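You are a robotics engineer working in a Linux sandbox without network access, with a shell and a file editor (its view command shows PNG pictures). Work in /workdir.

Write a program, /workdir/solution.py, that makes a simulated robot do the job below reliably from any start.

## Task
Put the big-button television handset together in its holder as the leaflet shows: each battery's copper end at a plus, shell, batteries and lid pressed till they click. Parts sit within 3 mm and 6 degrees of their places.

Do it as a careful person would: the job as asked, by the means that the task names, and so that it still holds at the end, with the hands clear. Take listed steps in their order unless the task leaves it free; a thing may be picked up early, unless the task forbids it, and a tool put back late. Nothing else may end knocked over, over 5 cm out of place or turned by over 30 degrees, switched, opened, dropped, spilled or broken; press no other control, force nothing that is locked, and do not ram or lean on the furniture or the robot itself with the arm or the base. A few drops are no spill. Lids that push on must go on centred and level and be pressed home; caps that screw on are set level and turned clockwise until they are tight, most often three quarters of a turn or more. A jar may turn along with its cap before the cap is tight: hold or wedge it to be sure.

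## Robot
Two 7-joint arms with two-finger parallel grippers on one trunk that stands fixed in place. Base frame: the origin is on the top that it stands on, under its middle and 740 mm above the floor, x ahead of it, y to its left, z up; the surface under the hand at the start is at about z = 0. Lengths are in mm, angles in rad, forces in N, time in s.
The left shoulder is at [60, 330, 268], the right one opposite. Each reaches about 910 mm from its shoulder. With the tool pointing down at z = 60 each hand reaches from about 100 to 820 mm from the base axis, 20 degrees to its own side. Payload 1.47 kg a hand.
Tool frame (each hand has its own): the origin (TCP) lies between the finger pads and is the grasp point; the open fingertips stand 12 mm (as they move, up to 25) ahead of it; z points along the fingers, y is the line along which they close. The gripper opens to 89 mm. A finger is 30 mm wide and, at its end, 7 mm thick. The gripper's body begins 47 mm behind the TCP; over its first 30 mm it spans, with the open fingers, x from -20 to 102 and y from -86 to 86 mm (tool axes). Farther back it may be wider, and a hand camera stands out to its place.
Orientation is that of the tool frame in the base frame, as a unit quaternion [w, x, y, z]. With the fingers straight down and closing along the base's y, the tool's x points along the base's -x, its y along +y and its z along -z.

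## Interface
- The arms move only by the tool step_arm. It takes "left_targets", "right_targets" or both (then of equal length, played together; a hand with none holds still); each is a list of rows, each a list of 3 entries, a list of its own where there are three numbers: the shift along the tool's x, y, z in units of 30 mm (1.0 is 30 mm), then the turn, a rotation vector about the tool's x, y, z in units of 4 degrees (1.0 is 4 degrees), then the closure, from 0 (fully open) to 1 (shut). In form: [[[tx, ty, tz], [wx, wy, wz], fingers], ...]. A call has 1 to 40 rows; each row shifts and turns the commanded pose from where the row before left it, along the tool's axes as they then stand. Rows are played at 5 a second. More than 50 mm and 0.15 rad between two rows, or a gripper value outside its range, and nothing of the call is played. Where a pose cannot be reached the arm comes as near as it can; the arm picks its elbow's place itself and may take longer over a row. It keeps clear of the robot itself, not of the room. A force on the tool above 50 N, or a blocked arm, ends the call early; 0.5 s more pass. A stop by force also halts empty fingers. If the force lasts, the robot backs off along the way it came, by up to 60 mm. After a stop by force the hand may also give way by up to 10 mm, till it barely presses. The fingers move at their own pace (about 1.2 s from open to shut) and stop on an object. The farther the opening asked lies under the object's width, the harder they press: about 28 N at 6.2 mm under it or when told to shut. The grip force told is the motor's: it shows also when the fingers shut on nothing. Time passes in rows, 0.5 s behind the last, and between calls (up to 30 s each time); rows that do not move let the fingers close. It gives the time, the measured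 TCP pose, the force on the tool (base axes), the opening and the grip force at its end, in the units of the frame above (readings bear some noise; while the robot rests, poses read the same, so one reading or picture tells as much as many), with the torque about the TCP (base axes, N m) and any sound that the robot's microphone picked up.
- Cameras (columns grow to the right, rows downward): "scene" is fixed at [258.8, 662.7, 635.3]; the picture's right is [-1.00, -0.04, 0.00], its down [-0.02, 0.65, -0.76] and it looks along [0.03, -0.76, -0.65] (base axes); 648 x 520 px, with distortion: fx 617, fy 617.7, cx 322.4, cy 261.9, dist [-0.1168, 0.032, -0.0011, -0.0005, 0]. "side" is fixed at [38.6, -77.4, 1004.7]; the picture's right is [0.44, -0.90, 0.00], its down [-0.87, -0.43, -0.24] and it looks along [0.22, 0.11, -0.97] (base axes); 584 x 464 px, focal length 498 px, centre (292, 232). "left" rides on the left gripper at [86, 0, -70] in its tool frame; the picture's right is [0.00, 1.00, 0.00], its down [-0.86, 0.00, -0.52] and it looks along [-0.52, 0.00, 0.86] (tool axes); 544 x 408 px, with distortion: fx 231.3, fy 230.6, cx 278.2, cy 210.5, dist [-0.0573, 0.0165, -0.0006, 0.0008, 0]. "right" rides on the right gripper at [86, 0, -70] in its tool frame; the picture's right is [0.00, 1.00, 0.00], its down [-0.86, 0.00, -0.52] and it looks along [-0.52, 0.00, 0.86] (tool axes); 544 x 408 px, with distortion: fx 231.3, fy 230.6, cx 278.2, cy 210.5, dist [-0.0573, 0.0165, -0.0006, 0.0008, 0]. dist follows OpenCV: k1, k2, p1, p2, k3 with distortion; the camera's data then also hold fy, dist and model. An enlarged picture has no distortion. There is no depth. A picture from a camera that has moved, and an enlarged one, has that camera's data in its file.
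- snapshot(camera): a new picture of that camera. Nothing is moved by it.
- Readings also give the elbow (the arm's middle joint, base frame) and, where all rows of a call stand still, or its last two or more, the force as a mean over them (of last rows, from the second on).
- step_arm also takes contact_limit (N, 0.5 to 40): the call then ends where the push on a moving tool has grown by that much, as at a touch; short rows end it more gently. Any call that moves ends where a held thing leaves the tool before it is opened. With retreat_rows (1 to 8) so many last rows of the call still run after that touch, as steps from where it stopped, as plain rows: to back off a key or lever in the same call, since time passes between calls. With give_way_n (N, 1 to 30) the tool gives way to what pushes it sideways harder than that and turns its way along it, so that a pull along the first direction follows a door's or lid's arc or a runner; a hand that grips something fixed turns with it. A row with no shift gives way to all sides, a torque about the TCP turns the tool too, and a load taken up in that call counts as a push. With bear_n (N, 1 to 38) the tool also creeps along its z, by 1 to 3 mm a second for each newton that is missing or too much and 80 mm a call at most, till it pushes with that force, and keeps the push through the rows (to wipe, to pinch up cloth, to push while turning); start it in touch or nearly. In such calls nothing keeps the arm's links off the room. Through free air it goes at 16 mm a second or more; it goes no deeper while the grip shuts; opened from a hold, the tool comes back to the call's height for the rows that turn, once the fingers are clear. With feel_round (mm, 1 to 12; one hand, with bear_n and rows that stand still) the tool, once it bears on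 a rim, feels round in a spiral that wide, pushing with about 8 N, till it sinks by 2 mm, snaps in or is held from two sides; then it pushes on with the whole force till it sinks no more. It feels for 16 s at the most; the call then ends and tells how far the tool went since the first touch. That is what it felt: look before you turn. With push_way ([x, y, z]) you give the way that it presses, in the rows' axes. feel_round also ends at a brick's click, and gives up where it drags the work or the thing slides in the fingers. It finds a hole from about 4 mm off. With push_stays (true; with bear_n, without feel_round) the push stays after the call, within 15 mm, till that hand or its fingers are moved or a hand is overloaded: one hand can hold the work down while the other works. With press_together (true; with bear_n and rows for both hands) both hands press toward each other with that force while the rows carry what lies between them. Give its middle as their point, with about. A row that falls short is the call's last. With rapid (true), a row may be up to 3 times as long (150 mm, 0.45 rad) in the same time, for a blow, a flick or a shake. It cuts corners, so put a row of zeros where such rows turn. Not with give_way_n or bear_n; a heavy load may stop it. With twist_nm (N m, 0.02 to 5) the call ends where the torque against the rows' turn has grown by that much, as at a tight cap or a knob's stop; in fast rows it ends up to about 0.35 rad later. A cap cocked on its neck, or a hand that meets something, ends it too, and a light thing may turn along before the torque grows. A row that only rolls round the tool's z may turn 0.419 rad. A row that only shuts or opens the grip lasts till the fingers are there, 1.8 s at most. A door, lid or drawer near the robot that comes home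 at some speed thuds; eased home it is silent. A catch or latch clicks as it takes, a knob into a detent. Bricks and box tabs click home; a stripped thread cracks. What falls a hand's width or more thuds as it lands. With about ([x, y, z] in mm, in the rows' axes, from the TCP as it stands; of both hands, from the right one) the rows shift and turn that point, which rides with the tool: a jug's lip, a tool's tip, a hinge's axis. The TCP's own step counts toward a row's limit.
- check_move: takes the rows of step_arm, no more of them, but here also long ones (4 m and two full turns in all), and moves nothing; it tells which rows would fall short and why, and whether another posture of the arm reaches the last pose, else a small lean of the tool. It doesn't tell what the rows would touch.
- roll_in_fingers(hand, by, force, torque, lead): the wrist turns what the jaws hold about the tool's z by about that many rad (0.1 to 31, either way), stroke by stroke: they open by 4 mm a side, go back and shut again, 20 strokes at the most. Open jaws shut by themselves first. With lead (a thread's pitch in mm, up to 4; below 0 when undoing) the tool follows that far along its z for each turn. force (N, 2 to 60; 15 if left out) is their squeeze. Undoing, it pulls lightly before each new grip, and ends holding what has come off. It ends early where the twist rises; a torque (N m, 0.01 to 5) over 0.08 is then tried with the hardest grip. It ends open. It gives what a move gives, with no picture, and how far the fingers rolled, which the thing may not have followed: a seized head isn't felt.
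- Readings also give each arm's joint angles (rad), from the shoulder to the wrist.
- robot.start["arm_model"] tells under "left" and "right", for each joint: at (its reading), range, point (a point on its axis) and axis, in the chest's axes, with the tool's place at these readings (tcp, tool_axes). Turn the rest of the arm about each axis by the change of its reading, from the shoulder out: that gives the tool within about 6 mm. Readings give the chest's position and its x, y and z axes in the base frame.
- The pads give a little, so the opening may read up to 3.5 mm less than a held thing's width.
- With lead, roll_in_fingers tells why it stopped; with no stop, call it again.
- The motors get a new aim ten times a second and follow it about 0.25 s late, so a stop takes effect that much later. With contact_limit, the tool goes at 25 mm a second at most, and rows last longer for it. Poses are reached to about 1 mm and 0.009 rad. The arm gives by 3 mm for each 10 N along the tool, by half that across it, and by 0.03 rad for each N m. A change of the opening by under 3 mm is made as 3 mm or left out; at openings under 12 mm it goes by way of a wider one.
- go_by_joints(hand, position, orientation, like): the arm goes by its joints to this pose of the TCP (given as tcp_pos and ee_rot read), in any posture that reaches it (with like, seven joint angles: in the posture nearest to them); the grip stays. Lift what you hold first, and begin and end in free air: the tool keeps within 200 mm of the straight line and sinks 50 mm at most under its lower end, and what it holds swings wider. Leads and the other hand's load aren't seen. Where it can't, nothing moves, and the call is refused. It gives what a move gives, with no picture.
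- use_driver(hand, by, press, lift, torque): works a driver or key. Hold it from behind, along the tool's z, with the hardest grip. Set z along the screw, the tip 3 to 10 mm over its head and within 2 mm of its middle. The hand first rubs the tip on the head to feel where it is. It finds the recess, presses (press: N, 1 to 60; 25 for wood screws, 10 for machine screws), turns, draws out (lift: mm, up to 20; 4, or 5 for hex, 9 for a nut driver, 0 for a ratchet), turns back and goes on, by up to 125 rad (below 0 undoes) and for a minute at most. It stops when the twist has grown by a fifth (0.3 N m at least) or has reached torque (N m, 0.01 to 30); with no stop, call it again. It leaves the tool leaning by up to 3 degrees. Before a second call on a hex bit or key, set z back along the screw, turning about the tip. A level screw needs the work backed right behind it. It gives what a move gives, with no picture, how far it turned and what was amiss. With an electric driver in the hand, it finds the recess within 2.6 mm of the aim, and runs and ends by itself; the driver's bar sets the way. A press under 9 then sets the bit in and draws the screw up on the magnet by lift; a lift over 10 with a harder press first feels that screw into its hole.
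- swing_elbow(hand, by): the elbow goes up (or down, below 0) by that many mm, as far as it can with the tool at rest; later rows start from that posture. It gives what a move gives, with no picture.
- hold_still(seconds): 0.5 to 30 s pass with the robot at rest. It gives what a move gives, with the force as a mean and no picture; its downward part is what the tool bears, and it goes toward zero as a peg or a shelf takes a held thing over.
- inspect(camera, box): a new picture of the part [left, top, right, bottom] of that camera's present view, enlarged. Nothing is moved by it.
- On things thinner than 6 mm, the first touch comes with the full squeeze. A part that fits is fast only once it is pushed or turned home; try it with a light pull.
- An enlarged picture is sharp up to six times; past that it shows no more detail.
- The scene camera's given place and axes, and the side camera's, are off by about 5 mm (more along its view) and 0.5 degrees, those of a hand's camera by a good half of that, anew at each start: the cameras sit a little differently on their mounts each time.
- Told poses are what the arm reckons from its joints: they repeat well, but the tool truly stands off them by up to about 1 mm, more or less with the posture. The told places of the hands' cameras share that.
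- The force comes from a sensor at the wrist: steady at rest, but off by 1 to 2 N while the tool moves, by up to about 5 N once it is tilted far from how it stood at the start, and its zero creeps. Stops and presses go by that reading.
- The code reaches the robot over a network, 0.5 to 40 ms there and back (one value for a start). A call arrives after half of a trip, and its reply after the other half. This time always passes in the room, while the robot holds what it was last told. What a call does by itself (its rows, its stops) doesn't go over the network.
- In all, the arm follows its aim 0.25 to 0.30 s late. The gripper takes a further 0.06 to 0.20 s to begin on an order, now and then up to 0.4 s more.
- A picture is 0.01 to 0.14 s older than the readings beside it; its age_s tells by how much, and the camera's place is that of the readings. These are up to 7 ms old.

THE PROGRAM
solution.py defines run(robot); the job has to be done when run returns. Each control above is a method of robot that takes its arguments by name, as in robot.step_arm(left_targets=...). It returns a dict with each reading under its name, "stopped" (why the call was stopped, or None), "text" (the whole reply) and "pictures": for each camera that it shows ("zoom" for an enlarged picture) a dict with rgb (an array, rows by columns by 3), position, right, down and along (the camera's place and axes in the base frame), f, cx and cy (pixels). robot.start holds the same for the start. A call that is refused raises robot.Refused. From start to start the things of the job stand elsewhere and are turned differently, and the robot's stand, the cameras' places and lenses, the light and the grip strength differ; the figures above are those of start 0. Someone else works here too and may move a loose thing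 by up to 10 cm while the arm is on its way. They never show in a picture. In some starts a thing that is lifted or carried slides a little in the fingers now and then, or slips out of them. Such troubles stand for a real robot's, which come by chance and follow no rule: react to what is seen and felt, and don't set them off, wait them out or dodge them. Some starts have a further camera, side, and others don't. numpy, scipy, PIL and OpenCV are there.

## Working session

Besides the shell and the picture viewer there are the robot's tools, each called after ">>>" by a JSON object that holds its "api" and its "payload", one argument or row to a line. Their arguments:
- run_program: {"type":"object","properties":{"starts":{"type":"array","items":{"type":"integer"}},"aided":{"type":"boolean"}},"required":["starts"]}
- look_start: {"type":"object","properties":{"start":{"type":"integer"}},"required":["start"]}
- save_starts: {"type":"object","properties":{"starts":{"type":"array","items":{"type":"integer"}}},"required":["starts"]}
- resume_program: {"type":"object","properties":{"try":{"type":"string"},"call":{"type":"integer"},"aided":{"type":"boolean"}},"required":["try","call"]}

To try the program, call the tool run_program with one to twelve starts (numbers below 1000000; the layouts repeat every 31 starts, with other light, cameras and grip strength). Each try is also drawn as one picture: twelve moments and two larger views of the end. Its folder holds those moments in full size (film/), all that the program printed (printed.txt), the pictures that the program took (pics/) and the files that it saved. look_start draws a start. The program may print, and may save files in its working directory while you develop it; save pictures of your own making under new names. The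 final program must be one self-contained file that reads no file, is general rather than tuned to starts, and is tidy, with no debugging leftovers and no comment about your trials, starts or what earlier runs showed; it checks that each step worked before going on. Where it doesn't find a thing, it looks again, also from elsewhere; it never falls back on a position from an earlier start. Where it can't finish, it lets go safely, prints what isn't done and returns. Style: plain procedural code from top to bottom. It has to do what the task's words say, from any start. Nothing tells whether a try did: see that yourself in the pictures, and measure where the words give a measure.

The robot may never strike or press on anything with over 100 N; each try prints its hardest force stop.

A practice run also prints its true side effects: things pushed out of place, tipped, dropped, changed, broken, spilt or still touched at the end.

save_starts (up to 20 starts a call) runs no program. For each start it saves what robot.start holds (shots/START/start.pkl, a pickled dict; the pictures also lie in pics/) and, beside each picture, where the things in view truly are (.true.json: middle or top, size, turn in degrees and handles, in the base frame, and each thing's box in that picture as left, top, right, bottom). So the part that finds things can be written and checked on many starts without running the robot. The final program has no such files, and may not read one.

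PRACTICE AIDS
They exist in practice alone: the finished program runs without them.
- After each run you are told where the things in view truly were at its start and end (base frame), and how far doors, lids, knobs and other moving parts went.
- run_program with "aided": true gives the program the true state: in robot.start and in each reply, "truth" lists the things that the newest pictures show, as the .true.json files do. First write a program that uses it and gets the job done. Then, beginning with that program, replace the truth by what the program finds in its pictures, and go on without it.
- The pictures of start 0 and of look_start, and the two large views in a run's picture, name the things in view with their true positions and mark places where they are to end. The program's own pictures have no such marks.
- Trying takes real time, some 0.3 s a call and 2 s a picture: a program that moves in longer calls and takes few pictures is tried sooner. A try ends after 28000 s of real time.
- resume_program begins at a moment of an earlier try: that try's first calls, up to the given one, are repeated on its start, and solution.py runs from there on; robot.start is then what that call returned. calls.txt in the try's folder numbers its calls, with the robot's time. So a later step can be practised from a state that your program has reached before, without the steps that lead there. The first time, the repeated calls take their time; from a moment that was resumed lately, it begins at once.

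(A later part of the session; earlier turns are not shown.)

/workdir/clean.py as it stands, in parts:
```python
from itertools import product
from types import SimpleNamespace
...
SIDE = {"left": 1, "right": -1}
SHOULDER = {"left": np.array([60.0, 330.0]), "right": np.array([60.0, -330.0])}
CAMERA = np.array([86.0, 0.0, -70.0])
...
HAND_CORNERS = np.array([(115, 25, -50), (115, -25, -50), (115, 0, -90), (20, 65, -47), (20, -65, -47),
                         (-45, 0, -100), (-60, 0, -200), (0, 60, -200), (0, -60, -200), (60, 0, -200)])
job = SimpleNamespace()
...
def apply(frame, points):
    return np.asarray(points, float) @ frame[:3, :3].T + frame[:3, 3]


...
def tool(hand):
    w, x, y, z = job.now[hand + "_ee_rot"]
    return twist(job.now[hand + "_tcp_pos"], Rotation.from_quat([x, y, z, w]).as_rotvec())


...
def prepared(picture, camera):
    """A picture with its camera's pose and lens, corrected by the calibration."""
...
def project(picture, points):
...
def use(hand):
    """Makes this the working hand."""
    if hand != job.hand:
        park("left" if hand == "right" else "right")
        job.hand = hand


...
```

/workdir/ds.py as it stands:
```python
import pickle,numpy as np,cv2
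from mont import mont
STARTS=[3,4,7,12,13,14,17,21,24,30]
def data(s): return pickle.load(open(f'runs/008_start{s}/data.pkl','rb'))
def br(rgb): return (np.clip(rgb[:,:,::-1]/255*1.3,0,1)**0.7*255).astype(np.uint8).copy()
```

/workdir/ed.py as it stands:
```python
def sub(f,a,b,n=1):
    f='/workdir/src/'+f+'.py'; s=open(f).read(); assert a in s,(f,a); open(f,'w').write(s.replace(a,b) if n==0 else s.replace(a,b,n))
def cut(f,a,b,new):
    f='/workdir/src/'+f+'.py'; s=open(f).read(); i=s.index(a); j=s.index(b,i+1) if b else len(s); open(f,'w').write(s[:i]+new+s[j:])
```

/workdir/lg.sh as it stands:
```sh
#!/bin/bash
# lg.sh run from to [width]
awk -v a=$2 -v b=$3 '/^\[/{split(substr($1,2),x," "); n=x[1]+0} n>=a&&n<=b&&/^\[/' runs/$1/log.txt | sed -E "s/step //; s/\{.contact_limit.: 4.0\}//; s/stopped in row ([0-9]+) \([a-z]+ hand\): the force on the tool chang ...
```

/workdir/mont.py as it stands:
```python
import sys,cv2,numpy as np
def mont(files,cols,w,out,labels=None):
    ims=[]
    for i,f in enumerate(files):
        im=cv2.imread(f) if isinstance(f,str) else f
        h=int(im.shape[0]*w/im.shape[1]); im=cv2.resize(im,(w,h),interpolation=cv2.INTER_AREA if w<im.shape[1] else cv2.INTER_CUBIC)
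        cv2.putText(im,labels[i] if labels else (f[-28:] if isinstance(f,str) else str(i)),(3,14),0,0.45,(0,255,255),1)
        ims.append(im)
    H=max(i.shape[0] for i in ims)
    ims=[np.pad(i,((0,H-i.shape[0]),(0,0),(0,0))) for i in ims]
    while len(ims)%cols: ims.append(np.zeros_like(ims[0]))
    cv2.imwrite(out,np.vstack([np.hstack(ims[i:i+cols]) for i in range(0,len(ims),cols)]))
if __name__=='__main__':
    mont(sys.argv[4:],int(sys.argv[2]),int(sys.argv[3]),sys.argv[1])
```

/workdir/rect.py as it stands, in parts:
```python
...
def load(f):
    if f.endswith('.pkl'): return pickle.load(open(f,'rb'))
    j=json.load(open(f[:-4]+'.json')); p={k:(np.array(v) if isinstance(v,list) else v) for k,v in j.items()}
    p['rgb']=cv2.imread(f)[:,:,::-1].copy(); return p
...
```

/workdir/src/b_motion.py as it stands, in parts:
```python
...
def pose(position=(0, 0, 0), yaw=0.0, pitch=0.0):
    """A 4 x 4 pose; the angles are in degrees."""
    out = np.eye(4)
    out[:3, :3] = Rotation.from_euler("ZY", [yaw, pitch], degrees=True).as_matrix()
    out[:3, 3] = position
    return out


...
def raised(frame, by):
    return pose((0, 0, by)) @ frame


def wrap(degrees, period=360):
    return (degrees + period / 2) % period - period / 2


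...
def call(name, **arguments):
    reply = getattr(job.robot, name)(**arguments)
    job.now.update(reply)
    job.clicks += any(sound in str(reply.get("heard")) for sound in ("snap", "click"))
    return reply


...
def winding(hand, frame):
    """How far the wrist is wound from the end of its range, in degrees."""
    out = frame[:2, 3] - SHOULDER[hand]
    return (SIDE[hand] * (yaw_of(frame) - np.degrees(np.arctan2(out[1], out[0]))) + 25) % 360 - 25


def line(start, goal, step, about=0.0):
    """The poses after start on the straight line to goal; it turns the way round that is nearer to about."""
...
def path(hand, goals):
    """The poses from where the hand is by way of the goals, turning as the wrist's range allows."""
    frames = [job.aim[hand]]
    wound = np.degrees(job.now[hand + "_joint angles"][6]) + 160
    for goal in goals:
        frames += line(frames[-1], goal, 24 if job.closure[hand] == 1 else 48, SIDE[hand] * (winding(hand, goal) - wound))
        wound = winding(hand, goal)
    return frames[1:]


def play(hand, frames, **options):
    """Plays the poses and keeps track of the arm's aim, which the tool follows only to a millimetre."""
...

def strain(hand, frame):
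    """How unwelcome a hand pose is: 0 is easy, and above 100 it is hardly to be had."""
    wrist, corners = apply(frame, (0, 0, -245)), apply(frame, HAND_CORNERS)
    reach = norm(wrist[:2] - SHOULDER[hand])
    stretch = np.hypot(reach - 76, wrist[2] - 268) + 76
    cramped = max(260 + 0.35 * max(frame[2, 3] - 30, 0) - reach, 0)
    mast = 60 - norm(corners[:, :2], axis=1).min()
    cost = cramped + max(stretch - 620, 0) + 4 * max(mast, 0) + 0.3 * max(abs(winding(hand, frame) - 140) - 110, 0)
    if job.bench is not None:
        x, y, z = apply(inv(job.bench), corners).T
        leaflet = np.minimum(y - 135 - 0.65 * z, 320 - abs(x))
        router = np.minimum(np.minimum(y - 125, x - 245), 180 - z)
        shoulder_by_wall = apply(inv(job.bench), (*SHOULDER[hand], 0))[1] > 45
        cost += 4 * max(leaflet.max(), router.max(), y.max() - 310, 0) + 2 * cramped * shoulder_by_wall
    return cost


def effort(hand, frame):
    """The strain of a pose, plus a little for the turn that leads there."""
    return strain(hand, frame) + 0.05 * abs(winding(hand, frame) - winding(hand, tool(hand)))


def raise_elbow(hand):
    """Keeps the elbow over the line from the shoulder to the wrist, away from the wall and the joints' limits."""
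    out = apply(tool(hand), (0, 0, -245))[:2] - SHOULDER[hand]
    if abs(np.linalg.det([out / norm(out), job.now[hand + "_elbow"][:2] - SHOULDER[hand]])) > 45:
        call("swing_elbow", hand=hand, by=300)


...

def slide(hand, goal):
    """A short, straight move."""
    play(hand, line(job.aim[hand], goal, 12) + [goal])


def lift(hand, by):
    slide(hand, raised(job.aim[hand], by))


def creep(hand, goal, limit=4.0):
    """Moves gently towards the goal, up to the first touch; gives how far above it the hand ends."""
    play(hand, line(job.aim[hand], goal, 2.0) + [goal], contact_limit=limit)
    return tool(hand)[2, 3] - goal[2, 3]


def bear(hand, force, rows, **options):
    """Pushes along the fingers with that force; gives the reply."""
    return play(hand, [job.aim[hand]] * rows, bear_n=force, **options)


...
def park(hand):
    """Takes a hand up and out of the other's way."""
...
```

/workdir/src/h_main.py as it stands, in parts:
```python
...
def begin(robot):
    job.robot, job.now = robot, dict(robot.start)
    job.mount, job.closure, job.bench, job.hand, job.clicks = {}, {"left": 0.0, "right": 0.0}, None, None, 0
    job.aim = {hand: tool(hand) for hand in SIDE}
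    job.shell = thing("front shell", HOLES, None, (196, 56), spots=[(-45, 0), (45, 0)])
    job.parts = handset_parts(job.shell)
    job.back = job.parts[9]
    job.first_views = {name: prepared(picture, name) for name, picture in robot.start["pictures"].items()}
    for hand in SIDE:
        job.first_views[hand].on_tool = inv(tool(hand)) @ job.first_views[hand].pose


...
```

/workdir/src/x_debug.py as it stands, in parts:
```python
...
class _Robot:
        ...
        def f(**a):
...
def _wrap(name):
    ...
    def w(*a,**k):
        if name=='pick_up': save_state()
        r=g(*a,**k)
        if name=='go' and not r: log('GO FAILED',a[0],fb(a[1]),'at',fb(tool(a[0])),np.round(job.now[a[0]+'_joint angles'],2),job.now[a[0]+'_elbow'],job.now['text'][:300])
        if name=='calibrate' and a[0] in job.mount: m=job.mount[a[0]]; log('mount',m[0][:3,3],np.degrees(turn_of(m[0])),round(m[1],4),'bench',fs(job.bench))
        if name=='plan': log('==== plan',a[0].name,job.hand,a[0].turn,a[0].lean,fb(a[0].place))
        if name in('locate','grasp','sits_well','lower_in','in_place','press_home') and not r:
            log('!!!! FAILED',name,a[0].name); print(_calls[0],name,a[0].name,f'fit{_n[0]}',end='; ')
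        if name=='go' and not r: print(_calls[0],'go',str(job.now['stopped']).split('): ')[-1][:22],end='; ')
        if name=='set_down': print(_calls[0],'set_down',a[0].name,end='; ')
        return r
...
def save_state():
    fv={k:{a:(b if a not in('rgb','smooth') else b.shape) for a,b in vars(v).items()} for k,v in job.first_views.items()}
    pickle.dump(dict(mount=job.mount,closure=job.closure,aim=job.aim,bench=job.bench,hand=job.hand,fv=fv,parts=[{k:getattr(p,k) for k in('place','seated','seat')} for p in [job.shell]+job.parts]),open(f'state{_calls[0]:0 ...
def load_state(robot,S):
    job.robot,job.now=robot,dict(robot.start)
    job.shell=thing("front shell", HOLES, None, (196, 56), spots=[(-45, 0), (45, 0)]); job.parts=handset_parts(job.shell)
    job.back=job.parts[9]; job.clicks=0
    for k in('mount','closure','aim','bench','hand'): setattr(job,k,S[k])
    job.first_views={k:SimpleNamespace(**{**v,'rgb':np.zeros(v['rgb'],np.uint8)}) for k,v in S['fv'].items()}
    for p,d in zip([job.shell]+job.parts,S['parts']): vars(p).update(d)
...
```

```bash
cd /workdir; ls runs/016_start14/film | head -20; ls runs/016_start14/pics | sed -n '1,200p' | tr '\n' ' ' | cut -c1-900; rm -f v/a.png; python - <<'E'
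from mont import mont
import glob
fs=sorted(glob.glob('shots/14/pics/*.png'))
print(fs)
mont(fs,2,640,'v/a.png',[f[-12:] for f in fs])
E
```

```text
00_0s.png
01_23s.png
02_50s.png
03_67s.png
04_98s.png
05_126s.png
06_165s.png
07_207s.png
08_259s.png
09_306s.png
10_380s.png
11_464s.png
000_left.json 000_left.png 000_right.json 000_right.png 000_scene.json 000_scene.png 000_side.json 000_side.png 001_zoom.json 001_zoom.png 007_left.json 007_left.png 008_zoom.json 008_zoom.png 009_zoom.json 009_zoom.png 010_zoom.json 010_zoom.png 013_zoom.json 013_zoom.png 014_zoom.json 014_zoom.png 016_zoom.json 016_zoom.png 017_zoom.json 017_zoom.png 021_zoom.json 021_zoom.png 022_zoom.json 022_zoom.png 027_zoom.json 027_zoom.png 028_zoom.json 028_zoom.png 032_zoom.json 032_zoom.png 033_zoom.json 033_zoom.png 036_zoom.json 036_zoom.png 037_zoom.json 037_zoom.png 041_zoom.json 041_zoom.png 042_zoom.json 042_zoom.png 046_right.json 046_right.png 047_zoom.json 047_zoom.png 048_zoom.json 048_zoom.png 049_zoom.json 049_zoom.png 050_zoom.json 050_zoom.png 051_zoom.json 051_zoom.png 052_zoom.json 052_zoom.png 053_zoom.json 053_zoom.png 054_zoom.json 054_zoom.png 055_zoom.json 055_zoom.png 056
['shots/14/pics/000_left.png', 'shots/14/pics/000_right.png', 'shots/14/pics/000_scene.png', 'shots/14/pics/000_side.png']
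```

View /workdir/v/a.png

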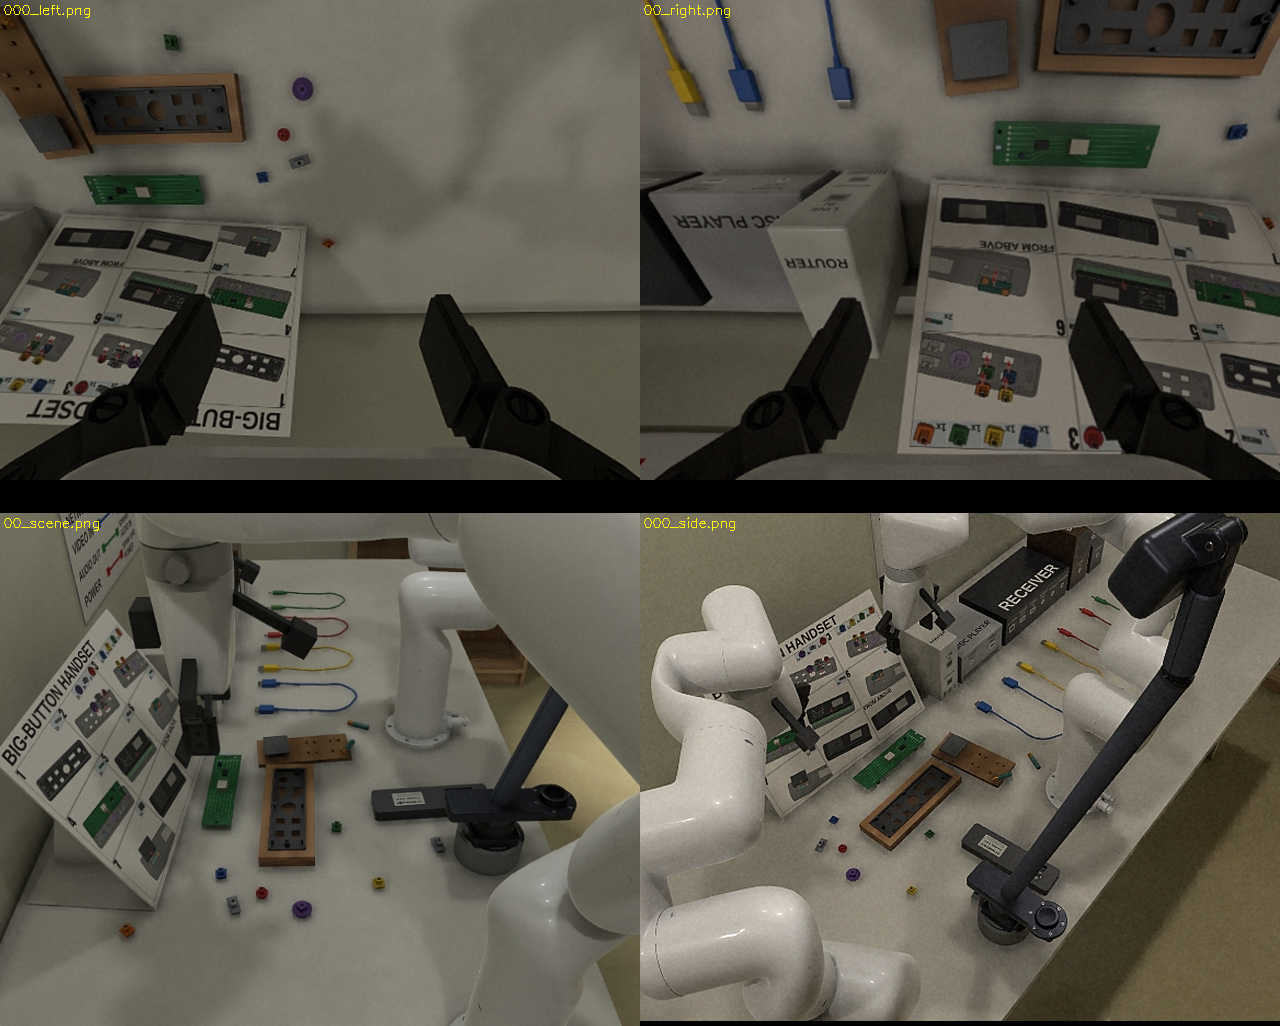

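```bash
cd /workdir; cat lib.py | head -40; rm -f v/a.png; python - <<'E'
import pickle,numpy as np,cv2
import clean as c
ims=[]
for s,cam,hand in ((14,'scene','left'),(0,'scene','left'),(12,'scene','left'),(17,'scene','right')):
    S=pickle.load(open(f'shots/{s}/start.pkl','rb'))
    c.job.now=dict(S); c.job.mount={}
    p=c.prepared(S['pictures'][cam],cam); T=c.tool(hand)
    k=4
    im=cv2.resize((np.clip(p.rgb[:,:,::-1]/255*1.3,0,1)**0.6*255).astype(np.uint8),None,fx=k,fy=k,interpolation=cv2.INTER_CUBIC)
    for x in range(-80,121,20):
        for z in range(-200,21,20):
            u=(c.project(p,c.apply(T,(x,0,z)))+0.5)*k
            cv2.circle(im,tuple(u.astype(int).tolist()),5 if (x==0 or z%100==0) else 3,(0,0,255) if (x==0 or z%100==0) else (0,255,255),-1)
    u=(c.project(p,c.apply(T,(20,0,-90)))*k).astype(int)
    im=cv2.copyMakeBorder(im,900,900,900,900,0); u+=900
    ims.append(cv2.resize(im[u[1]-550:u[1]+550,u[0]-550:u[0]+550],(550,550),interpolation=cv2.INTER_AREA))
cv2.imwrite('v/a.png',np.vstack([np.hstack(ims[:2]),np.hstack(ims[2:])]))
E
```

```text
import glob,os
_src=''.join(open(f).read() for f in sorted(glob.glob('/workdir/src/[a-w]*_*.py')))
open('/tmp/_lib.py','w').write(_src)
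exec(compile(_src,'/tmp/_lib.py','exec'))
job.mount={}; job.bench=None; job.closure={'left':0.,'right':0.}; job.hand=None
from ds import *
def up(p,toolpose=None,opening=88.7,mount=None):
    """upgrade a dataset picture"""
    q=SimpleNamespace(**vars(p)); q.smooth=cv2.GaussianBlur(q.rgb.astype(np.float32),(0,0),1.0)
    q.grain=1.5+1.5*np.median(norm(q.smooth[2:]-q.smooth[:-2],axis=2)); q.in_front=[]
    if toolpose is not None:
        x,y,z,w=Rotation.from_matrix(toolpose[:3,:3]).as_quat()
        job.now={q.camera+'_opening':opening,q.camera+'_ee_rot':[w,x,y,z],q.camera+'_tcp_pos':toolpose[:3,3]}
        q.in_front=in_front(q.camera)
    if mount is not None: q.pose=q.pose@mount[0]; q.focal=q.focal*mount[1]
    return q
def drawfit(p,model,frame,im=None,crop=None,z=2):
    im=cv2.resize(br(p.rgb),None,fx=z,fy=z,interpolation=cv2.INTER_CUBIC) if im is None else im
    pts,_,_=visible_edges(p,model,frame)
    for u in (project(p,apply(frame,pts))+.5)*z-.5: cv2.circle(im,tuple(np.round(u*4).astype(int).tolist()),4,(0,255,255),-1,cv2.LINE_AA,2)
    if crop:
        c=(project(p,frame[:3,3]+[0,0,7])*z).astype(int); r=int(crop/pixel_size(p,frame)*z/2)
        im=cv2.getRectSubPix(im,(2*r,2*r),(float(c[0]),float(c[1])))
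    return im
np.set_printoptions(precision=2,suppress=True,linewidth=170)
import json
def loadpic(f,camera,mount=(np.eye(4),1.)):
    j=json.load(open(f+'.json')); j['rgb']=cv2.imread(f+'.png')[:,:,::-1].copy()
    job.mount={'x':mount}; p=prepared(j,'x'); p.camera=camera; return p
def crop(p,frame,mm,size=600,pt=(0,0,7)):
    c=project(p,apply(frame,pt)); r=mm/pixel_size(p,frame)/2; z=size/2/r
    A=np.array([[z,0,size/2-z*c[0]],[0,z,size/2-z*c[1]]]); return A
def overlay(p,model,frame,mm,size=600,pt=(0,0,7),gain=2.0):
    A=crop(p,frame,mm,size,pt); im=cv2.warpAffine((np.clip(p.rgb[:,:,::-1]/255*gain,0,1)**0.7*255).astype(np.uint8),A,(size,size),flags=cv2.INTER_CUBIC)
    for u in project(p,apply(frame,visible_edges(p,model,frame)[0])): cv2.circle(im,tuple(np.round((A@[*u,1])*4).astype(int).tolist()),5,(0,255,255),-1,cv2.LINE_AA,2)
    return im
```

View /workdir/v/a.png

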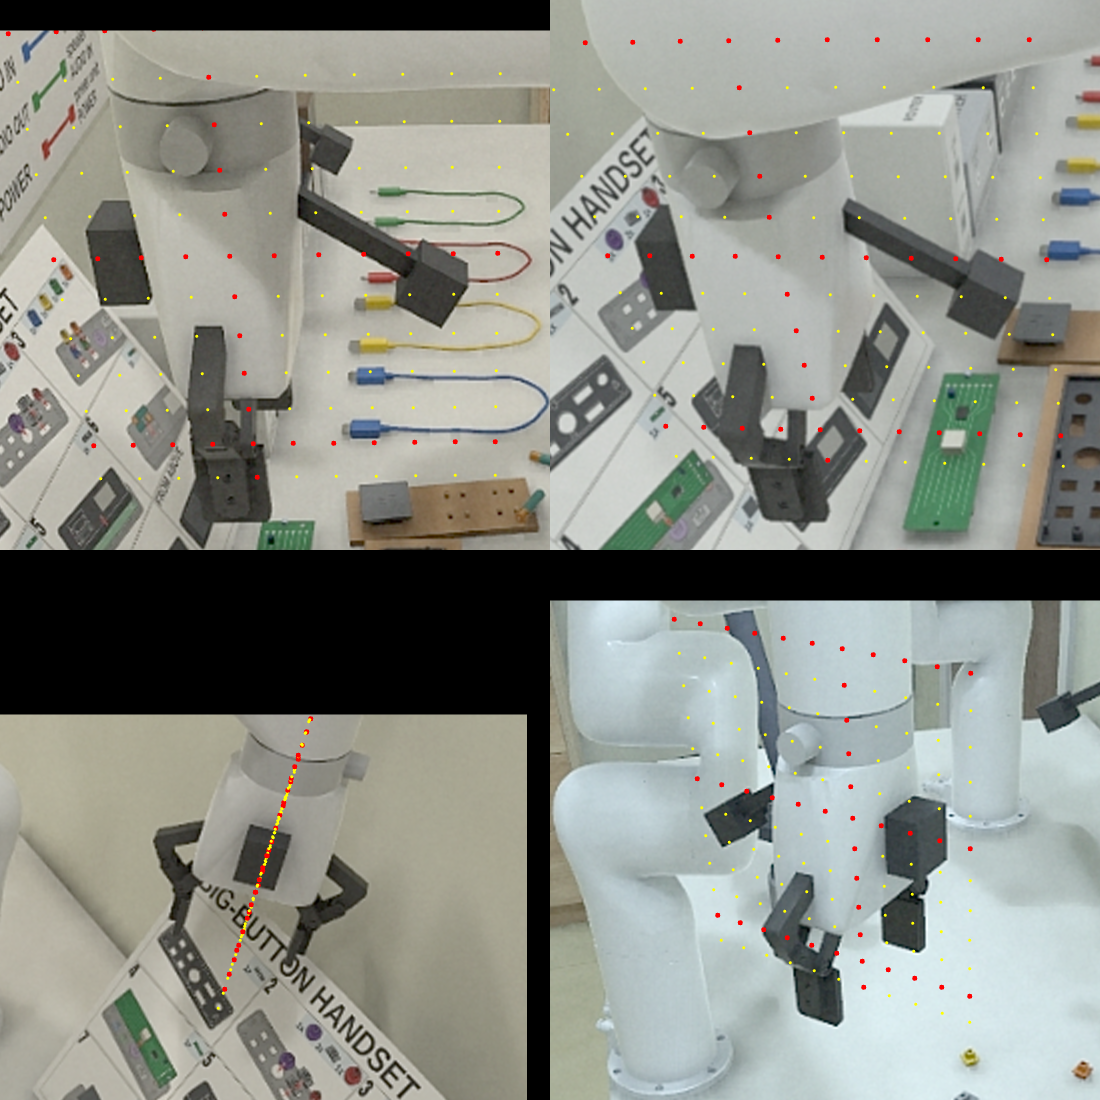

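```bash
cd /workdir; for f in $(grep -l "left the tool" runs/*/log.txt); do echo == $f $(grep -c "==== " $f); grep -B1 "left the tool" $f | sed -E 's/F \[[^]]*\]//; s/ +/ /g' | cut -c1-170; done; ./lg.sh 016_start2 66 100 150 | grep -v "set_open"
```

```text
== runs/013_start2/log.txt 12
[221 262s] step r set_opening/holding/gras 1 (175.18,9.13,38.38 y169.59 t0.1,0.1) o 9.3 
[222 265s] step r go/put_in 9 (-50.13,-7.28,77.88 y179.98 t0.1,0.1) o 0.0 stopped in row 9 (right hand): the held thing left the tool; the commanded pose is now the measu
== runs/013_start6/log.txt 20
[191 205s] step r set_opening/holding/gras 1 (-9.04,-148.84,28.22 y162.49 t-0.2,0.0) o 56.0 
[192 207s] step r go/put_in 25 (-8.06,-133.14,84.92 y145.08 t0.1,-0.1) o 20.0 stopped in row 5 (right hand): the held thing left the tool; the commanded pose is now the m
== runs/015_start9/log.txt 14
[282 387s] step l set_opening/holding/set_ 1 (-48.31,-2.06,81.60 y-89.25 t0.8,-0.1) o 54.9 
[283 388s] step l go/set_down 12 (13.20,-0.61,80.40 y-91.66 t0.5,-0.4) o 12.5 stopped in row 3 (left hand): the held thing left the tool 
== runs/016_start2/log.txt 11
[71 72s] swin r raise_elbow/go/put_in 0 (-198.30,-163.45,34.39 y11.90 t-0.1,0.1) o 7.7 J1.2,0.4,0.1 {'hand': 'right', 'by': 300} 
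[72 75s] step r go/put_in 17 (-6.42,-22.96,78.59 y2.24 t0.3,-0.2) o 0.0 J0.9,0.0,-0.1 stopped in row 13 (right hand): the held thing left the tool 
== runs/016_start9/log.txt 1
[55 54s] swin r raise_elbow/go/put_in 0 (-181.31,50.97,34.51 y-35.44 t0.0,0.2) o 7.5 J0.8,0.6,0.2 {'hand': 'right', 'by': 300} 
[56 58s] step r go/put_in 15 (73.46,11.64,55.61 y-89.71 t-0.1,-0.2) o 0.0 J0.6,0.0,0.0 stopped in row 15 (right hand): the held thing left the tool 
[66 66s] r go/hover 9 (-198.30,-164.15,68.79 y11.41 t-0.0,0.0) F [-0.2 0.2 0.2] o 27.5 J0.8,0.4,0.5 
[67 66s] fit#42 locate ROCKER 0.86 (-198.05,-163.85,0.03 y-168.24 t-0.0,0.0) d (-0.07,-0.33,0.04 y0.34 t-0.0,-0.0)
[68 67s] r slide/grasp 3 (-197.60,-164.05,47.99 y11.90 t-0.1,-0.1) F [0. 0. 0.3] o 21.8 J0.8,0.4,0.5 
[69 69s] r creep/grasp 8 (-198.40,-163.75,34.29 y11.90 t-0.1,-0.1) F [0. 0.1 0.2] o 21.8 J0.9,0.5,0.5 
[71 72s] swin r raise_elbow/go/put_in 0 (-198.30,-163.45,34.39 y11.90 t-0.1,0.1) F [0.2 0. 0.3] o 7.7 J1.2,0.4,0.1 {'hand': 'right', 'by': 300} 
[72 75s] r go/put_in 17 (-6.42,-22.96,78.59 y2.24 t0.3,-0.2) F [-0.3 0.2 0.3] o 0.0 J0.9,0.0,-0.1 stopped in row 13 (right hand): the held thing left 
[72 75s] GO FAILED right (39.22,12.50,56.27 y0.09 t-0.0,-0.0) at (-6.42,-22.96,78.59 y2.24 t0.3,-0.2) [ 0.9 0.04 -0.08 2.48 0.01 0.62 -0.79] [103.0, -
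[76 79s] r slide/lift/let_go 4 (-6.02,-22.76,108.59 y2.24 t0.1,-0.1) F [-0.1 0.3 0.2] o 16.0 J0.9,-0.0,-0.1 
[77 82s] r go/look_for 14 (0.85,-69.26,249.79 y90.04 t14.9,0.4) F [-0.3 0.4 0.6] o 89.0 J1.0,-0.2,-0.2 
[79 82s] fit#43 identify ROCKER 0.36 (180.93,10.76,-0.01 y171.95 t-0.0,-0.0) d (-0.23,-0.14,-0.00 y-1.56 t-0.0,-0.0)
[80 82s] fit#44 identify ROCKER 0.39 (-100.65,-183.91,-0.01 y-20.43 t-0.0,0.0) d (0.16,0.22,-0.00 y1.24 t-0.0,0.0)
[81 84s] r go/look_for 4 (0.81,44.54,254.19 y89.85 t0.2,-0.0) F [-0.2 0.3 0.3] o 89.0 J1.0,-0.1,-0.2 
[83 84s] fit#45 identify ROCKER 0.85 (-51.89,-56.15,-0.02 y-171.31 t0.0,0.0) d (0.87,0.41,-0.01 y1.81 t0.0,0.0)
[83 84s] ==== plan first rocker right 270 0 (-51.89,-56.15,-0.02 y-171.31 t0.0,0.0)
[84 86s] r go/hover 7 (-52.14,-55.83,69.99 y98.57 t-0.1,-0.1) F [0. 0.2 0.2] o 33.9 J1.0,0.1,-0.1 
[85 86s] fit#46 locate ROCKER 0.86 (-51.73,-56.24,-0.01 y-171.86 t0.0,0.0) d (-0.14,0.11,0.01 y-0.55 t-0.0,-0.0)
[86 88s] r slide/grasp 3 (-51.64,-55.63,48.39 y98.11 t0.0,-0.1) F [-0.1 0.2 0.2] o 28.2 J1.0,0.2,-0.1 
[87 89s] r creep/grasp 8 (-51.84,-55.83,46.09 y97.99 t0.0,-0.1) F [0.2 0.1 0.3] o 28.2 J1.1,0.2,-0.2 TOUCH 3
[87 89s] !!!! FAILED grasp first rocker
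[89 91s] r slide/lift/let_go 4 (-51.64,-55.73,76.29 y97.99 t-0.1,-0.1) F [-0.1 0.3 0.2] o 35.8 J1.1,0.1,-0.2 
[89 91s] ==== plan first rocker right 90 0 (-51.73,-56.24,-0.01 y-171.86 t0.0,0.0)
[90 97s] r go/hover 26 (-51.34,-55.63,69.49 y-81.77 t-0.2,-0.2) F [0. 0.3 0.3] o 32.6 J1.2,0.1,-0.2 
[91 97s] fit#47 locate ROCKER 0.77 (-51.79,-55.88,0.00 y-171.80 t0.0,0.0) d (0.01,-0.36,0.01 y0.06 t-0.0,0.0)
[92 98s] r slide/grasp 3 (-51.94,-56.13,48.79 y-81.77 t-0.3,-0.3) F [0. 0.3 0.4] o 28.2 J1.3,0.2,-0.3 
[93 99s] r creep/grasp 8 (-52.54,-55.33,46.29 y-81.77 t-0.2,-0.2) F [-0.3 -0.1 1. ] o 28.2 J1.3,0.2,-0.3 TOUCH 4
[93 99s] !!!! FAILED grasp first rocker
[95 102s] r slide/lift/let_go 4 (-51.64,-55.53,76.89 y-81.77 t-0.2,-0.2) F [-0.1 0.3 0.4] o 35.8 J1.3,0.1,-0.3 
[95 102s] ==== plan first rocker right 180 0 (-51.79,-55.88,0.00 y-171.80 t0.0,0.0)
[96 105s] r go/hover 15 (-51.34,-56.03,69.89 y8.24 t-0.0,0.2) F [-0.2 0. 0.3] o 28.2 J1.2,0.1,-0.2 
[97 105s] fit#48 locate ROCKER 0.92 (-51.81,-55.83,0.04 y-171.67 t-0.0,0.0) d (0.01,-0.06,0.04 y0.13 t-0.0,0.0)
[98 107s] r slide/grasp 3 (-51.74,-55.53,48.59 y8.24 t-0.0,0.2) F [-0.1 0.3 0.4] o 22.1 J1.1,0.2,-0.2 
[99 108s] r creep/grasp 8 (-51.94,-55.23,46.19 y8.24 t-0.0,0.2) F [-0.3 0. 0.7] o 22.1 J1.1,0.2,-0.2 TOUCH 3
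[99 108s] !!!! FAILED grasp first rocker
```

```bash
cd /workdir; cp -r src src_016; python - <<'E'
from ed import *
cut('a_head','HAND_CORNERS','job =','''HAND_CORNERS = np.array([(x, side * y, z) for side in (-1, 1) for x, y, z in (
    (110, 20, -55), (110, 20, -95), (20, 65, -47), (-20, 65, -47), (-64, 18, -78), (-45, 45, -200), (45, 45, -200))])
''')
cut('b_motion','def strain','def effort','''def strain(hand, frame):
    """How unwelcome a hand pose is: 0 is easy, and above 100 it is hardly to be had."""
    wrist, corners = apply(frame, (0, 0, -245)), apply(frame, HAND_CORNERS)
    reach = norm(wrist[:2] - SHOULDER[hand])
    stretch = np.hypot(reach - 76, wrist[2] - 268) + 76
    cramped = max(260 + 0.35 * max(frame[2, 3] - 30, 0) - reach, 0)
    depths = [0, 30 - corners[:, 2].min(), 170 - norm(wrist[:2] - SHOULDER[OTHER[hand]]),
              *[62 - norm(corners[:, :2] - column, axis=1).min() for column in ((0, 0), *SHOULDER.values())]]
    cost = cramped + max(stretch - 620, 0) + 0.3 * max(abs(winding(hand, frame) - 140) - 110, 0)
    if job.bench is not None:
        x, y, z = apply(inv(job.bench), corners).T
        leaflet = np.min([y - 140 - 0.68 * z, x - job.leaflet_end + 10, 260 - x], 0)
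        router = np.min([y - 125, x - 245, 180 - z], 0)
        depths += [leaflet.max(), router.max(), y.max() - 310]
        shoulder_by_wall = apply(inv(job.bench), (*SHOULDER[hand], 0))[1] > 45
        cost += 2 * cramped * shoulder_by_wall
    return cost + 4 * max(depths)


''')
sub('a_head','SHOULDER = ','OTHER = {"left": "right", "right": "left"}\nSHOULDER = ')
sub('f_look','park("left" if hand == "right" else "right")','park(OTHER[hand])')
cut('b_motion','def raise_elbow','def slide','''def twisted(hand):
    """Whether the arm's first and third joints have turned far against each other."""
    return abs(job.now[hand + "_joint angles"][2]) > 1.5


def straighten(hand):
    """Brings the elbow over the line from the shoulder to the wrist, away from the wall and the joints' limits."""
    if twisted(hand):
        lift(hand, max(170 - tool(hand)[2, 3], 0))
        joints = job.now[hand + "_joint angles"]
        with suppress(job.robot.Refused):
            call("go_by_joints", hand=hand, position=job.now[hand + "_tcp_pos"], orientation=job.now[hand + "_ee_rot"],
                 like=[joints[0] + joints[2], 0, 0, joints[3], 0, joints[5], joints[6]])
            job.aim[hand] = tool(hand)
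    out = apply(tool(hand), (0, 0, -245))[:2] - SHOULDER[hand]
    if abs(np.linalg.det([out / norm(out), job.now[hand + "_elbow"][:2] - SHOULDER[hand]])) > 45:
        call("swing_elbow", hand=hand, by=300)


def route(hand, goal, height):
    """The way of least strain to the goal, crossing with the TCP at that height or more."""
    here = job.aim[hand]
    start, end = raised(here, max(height - here[2, 3], 0)), raised(goal, max(height - goal[2, 3], 0))
    spots = [start[:3, 3], end[:3, 3]]
    if job.bench is not None:
        spots.append(apply(job.bench, (0, -40, max(start[2, 3], end[2, 3]))))
    paths = []
    for turning in [[], *[[pose(spot - frame[:3, 3]) @ frame for frame in (start, end)] for spot in spots]]:
        goals = [start, *turning, end, goal]
        paths.append(path(hand, [b for a, b in zip([here] + goals, goals) if not np.allclose(a, b)]) + [goal])
    return min(paths, key=lambda frames: max(strain(hand, frame) for frame in frames) + 0.3 * len(frames))


def go(hand, goal, height=0.0):
    """Takes the hand to the goal; tells whether it got there."""
    for _ in range(2):
        straighten(hand)
        job.way = route(hand, goal, height)
        if play(hand, job.way)["stopped"]:
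            return False
        if not twisted(hand):
            break
    return norm(tool(hand)[:3, 3] - goal[:3, 3]) < 4


''')
sub('a_head','from itertools','from contextlib import suppress\nfrom itertools')
cut('b_motion','def creep','def bear','''def creep(hand, goal, by_way_of=None):
    """Moves gently towards the goal, up to the first touch; gives how far above it the hand ends."""
    frames = [job.aim[hand]] + ([] if by_way_of is None else line(job.aim[hand], by_way_of, 5))
    play(hand, frames[1:] + line(frames[-1], goal, 2) + [goal], contact_limit=4)
    return tool(hand)[2, 3] - goal[2, 3]


''')
sub('b_motion','''def wrap(''','''def backed(frame, by):
    """A hand pose drawn back along the fingers."""
    return frame @ pose((0, 0, -by))


def wrap(''')
sub('b_motion','''        frames += line(frames[-1], goal, 24 if job.closure[hand] == 1 else 48, SIDE[hand] * (winding(hand, goal) - wound))
''','''        step = 24 if job.closure[hand] == 1 else 48
        frames += line(frames[-1], goal, step, SIDE[hand] * (winding(hand, goal) - wound))
''')
sub('h_main','    job.aim = ','    job.leaflet_end = -300\n    job.aim = ')
sub('x_debug',"job.back=job.parts[9]; job.clicks=0","job.back=job.parts[9]; job.clicks=0; job.leaflet_end=S.get('le',-300)")
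sub('x_debug',"hand=job.hand,fv=fv","hand=job.hand,le=job.leaflet_end,fv=fv")
sub('x_debug',"""s/\\{.contact""","""s/\\{.contact""") if 0 else None
sub('x_debug',",job.now[a[0]+'_elbow'],job.now['text'][:300])",")")
E
sed -i 's/: 4.0\\}/: 4(.0)?\\}/' lg.sh; cat lg.sh; ls runs/*/state*.pkl | awk -F/ '{print $2}' | uniq -c; grep "==== plan" runs/016_start10/log.txt | cut -c1-110
```

```text
#!/bin/bash
# lg.sh run from to [width]
awk -v a=$2 -v b=$3 '/^\[/{split(substr($1,2),x," "); n=x[1]+0} n>=a&&n<=b&&/^\[/' runs/$1/log.txt | sed -E "s/step //; s/\{.contact_limit.: 4(.0)?\}//; s/stopped in row ([0-9]+) \([a-z]+ hand\): the force on the tool changed.*/TOUCH \1/; s/\/assem[a-z]*//; s/ +/ /g" | cut -c1-${4:-150}
     16 011_start0
     16 012_start1
     13 012_start3
     15 012_start5
     14 012_start8
      7 013_start12
     19 013_start17
     13 013_start2
     13 013_start4
     20 013_start6
     13 013_start7
     20 015_start10
     25 015_start12
      9 015_start14
     15 015_start9
     14 016_start10
     31 016_start14
     11 016_start2
      2 016_start9
[51 41s] ==== plan round button right 90 0 (-157.71,-8.62,-0.15 y-113.73 t-0.0,-0.0)
[67 72s] ==== plan first rocker right 180 0 (-200.48,-132.57,-0.15 y109.48 t0.0,0.0)
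[88 99s] ==== plan second rocker left 270 0 (-293.21,78.10,-0.15 y-136.02 t-0.0,-0.0)
[102 108s] ==== plan second rocker left 270 0 (-360.79,34.27,-0.16 y-130.39 t0.0,-0.0)
[116 129s] ==== plan big button left 180 0 (-167.77,-66.85,-0.16 y-86.92 t-0.0,0.0)
[131 154s] ==== plan orange button left 0 0 (-241.69,86.04,-0.16 y179.88 t-0.0,0.0)
[146 177s] ==== plan green button left 0 0 (-125.79,-68.48,-0.15 y-138.59 t-0.0,0.0)
[160 193s] ==== plan yellow button left 90 0 (-300.51,-12.31,-0.16 y162.93 t-0.0,0.0)
[175 217s] ==== plan blue button left 0 0 (-201.78,15.43,-0.15 y174.36 t-0.0,-0.0)
[189 234s] ==== plan circuit board left 180 0 (16.76,92.76,11.79 y-4.86 t-0.0,-0.0)
[208 251s] ==== plan back shell left 180 0 (10.58,-139.19,-0.20 y26.85 t0.0,0.0)
[237 291s] ==== plan first battery left 180 0 (139.79,-41.96,5.07 y-75.97 t-0.0,0.0)
[260 320s] ==== plan second battery left 90 0 (197.65,-92.34,13.07 y-5.84 t-0.0,0.0)
[283 362s] ==== plan battery lid left 180 0 (210.14,16.84,17.66 y-6.08 t0.0,0.0)
```

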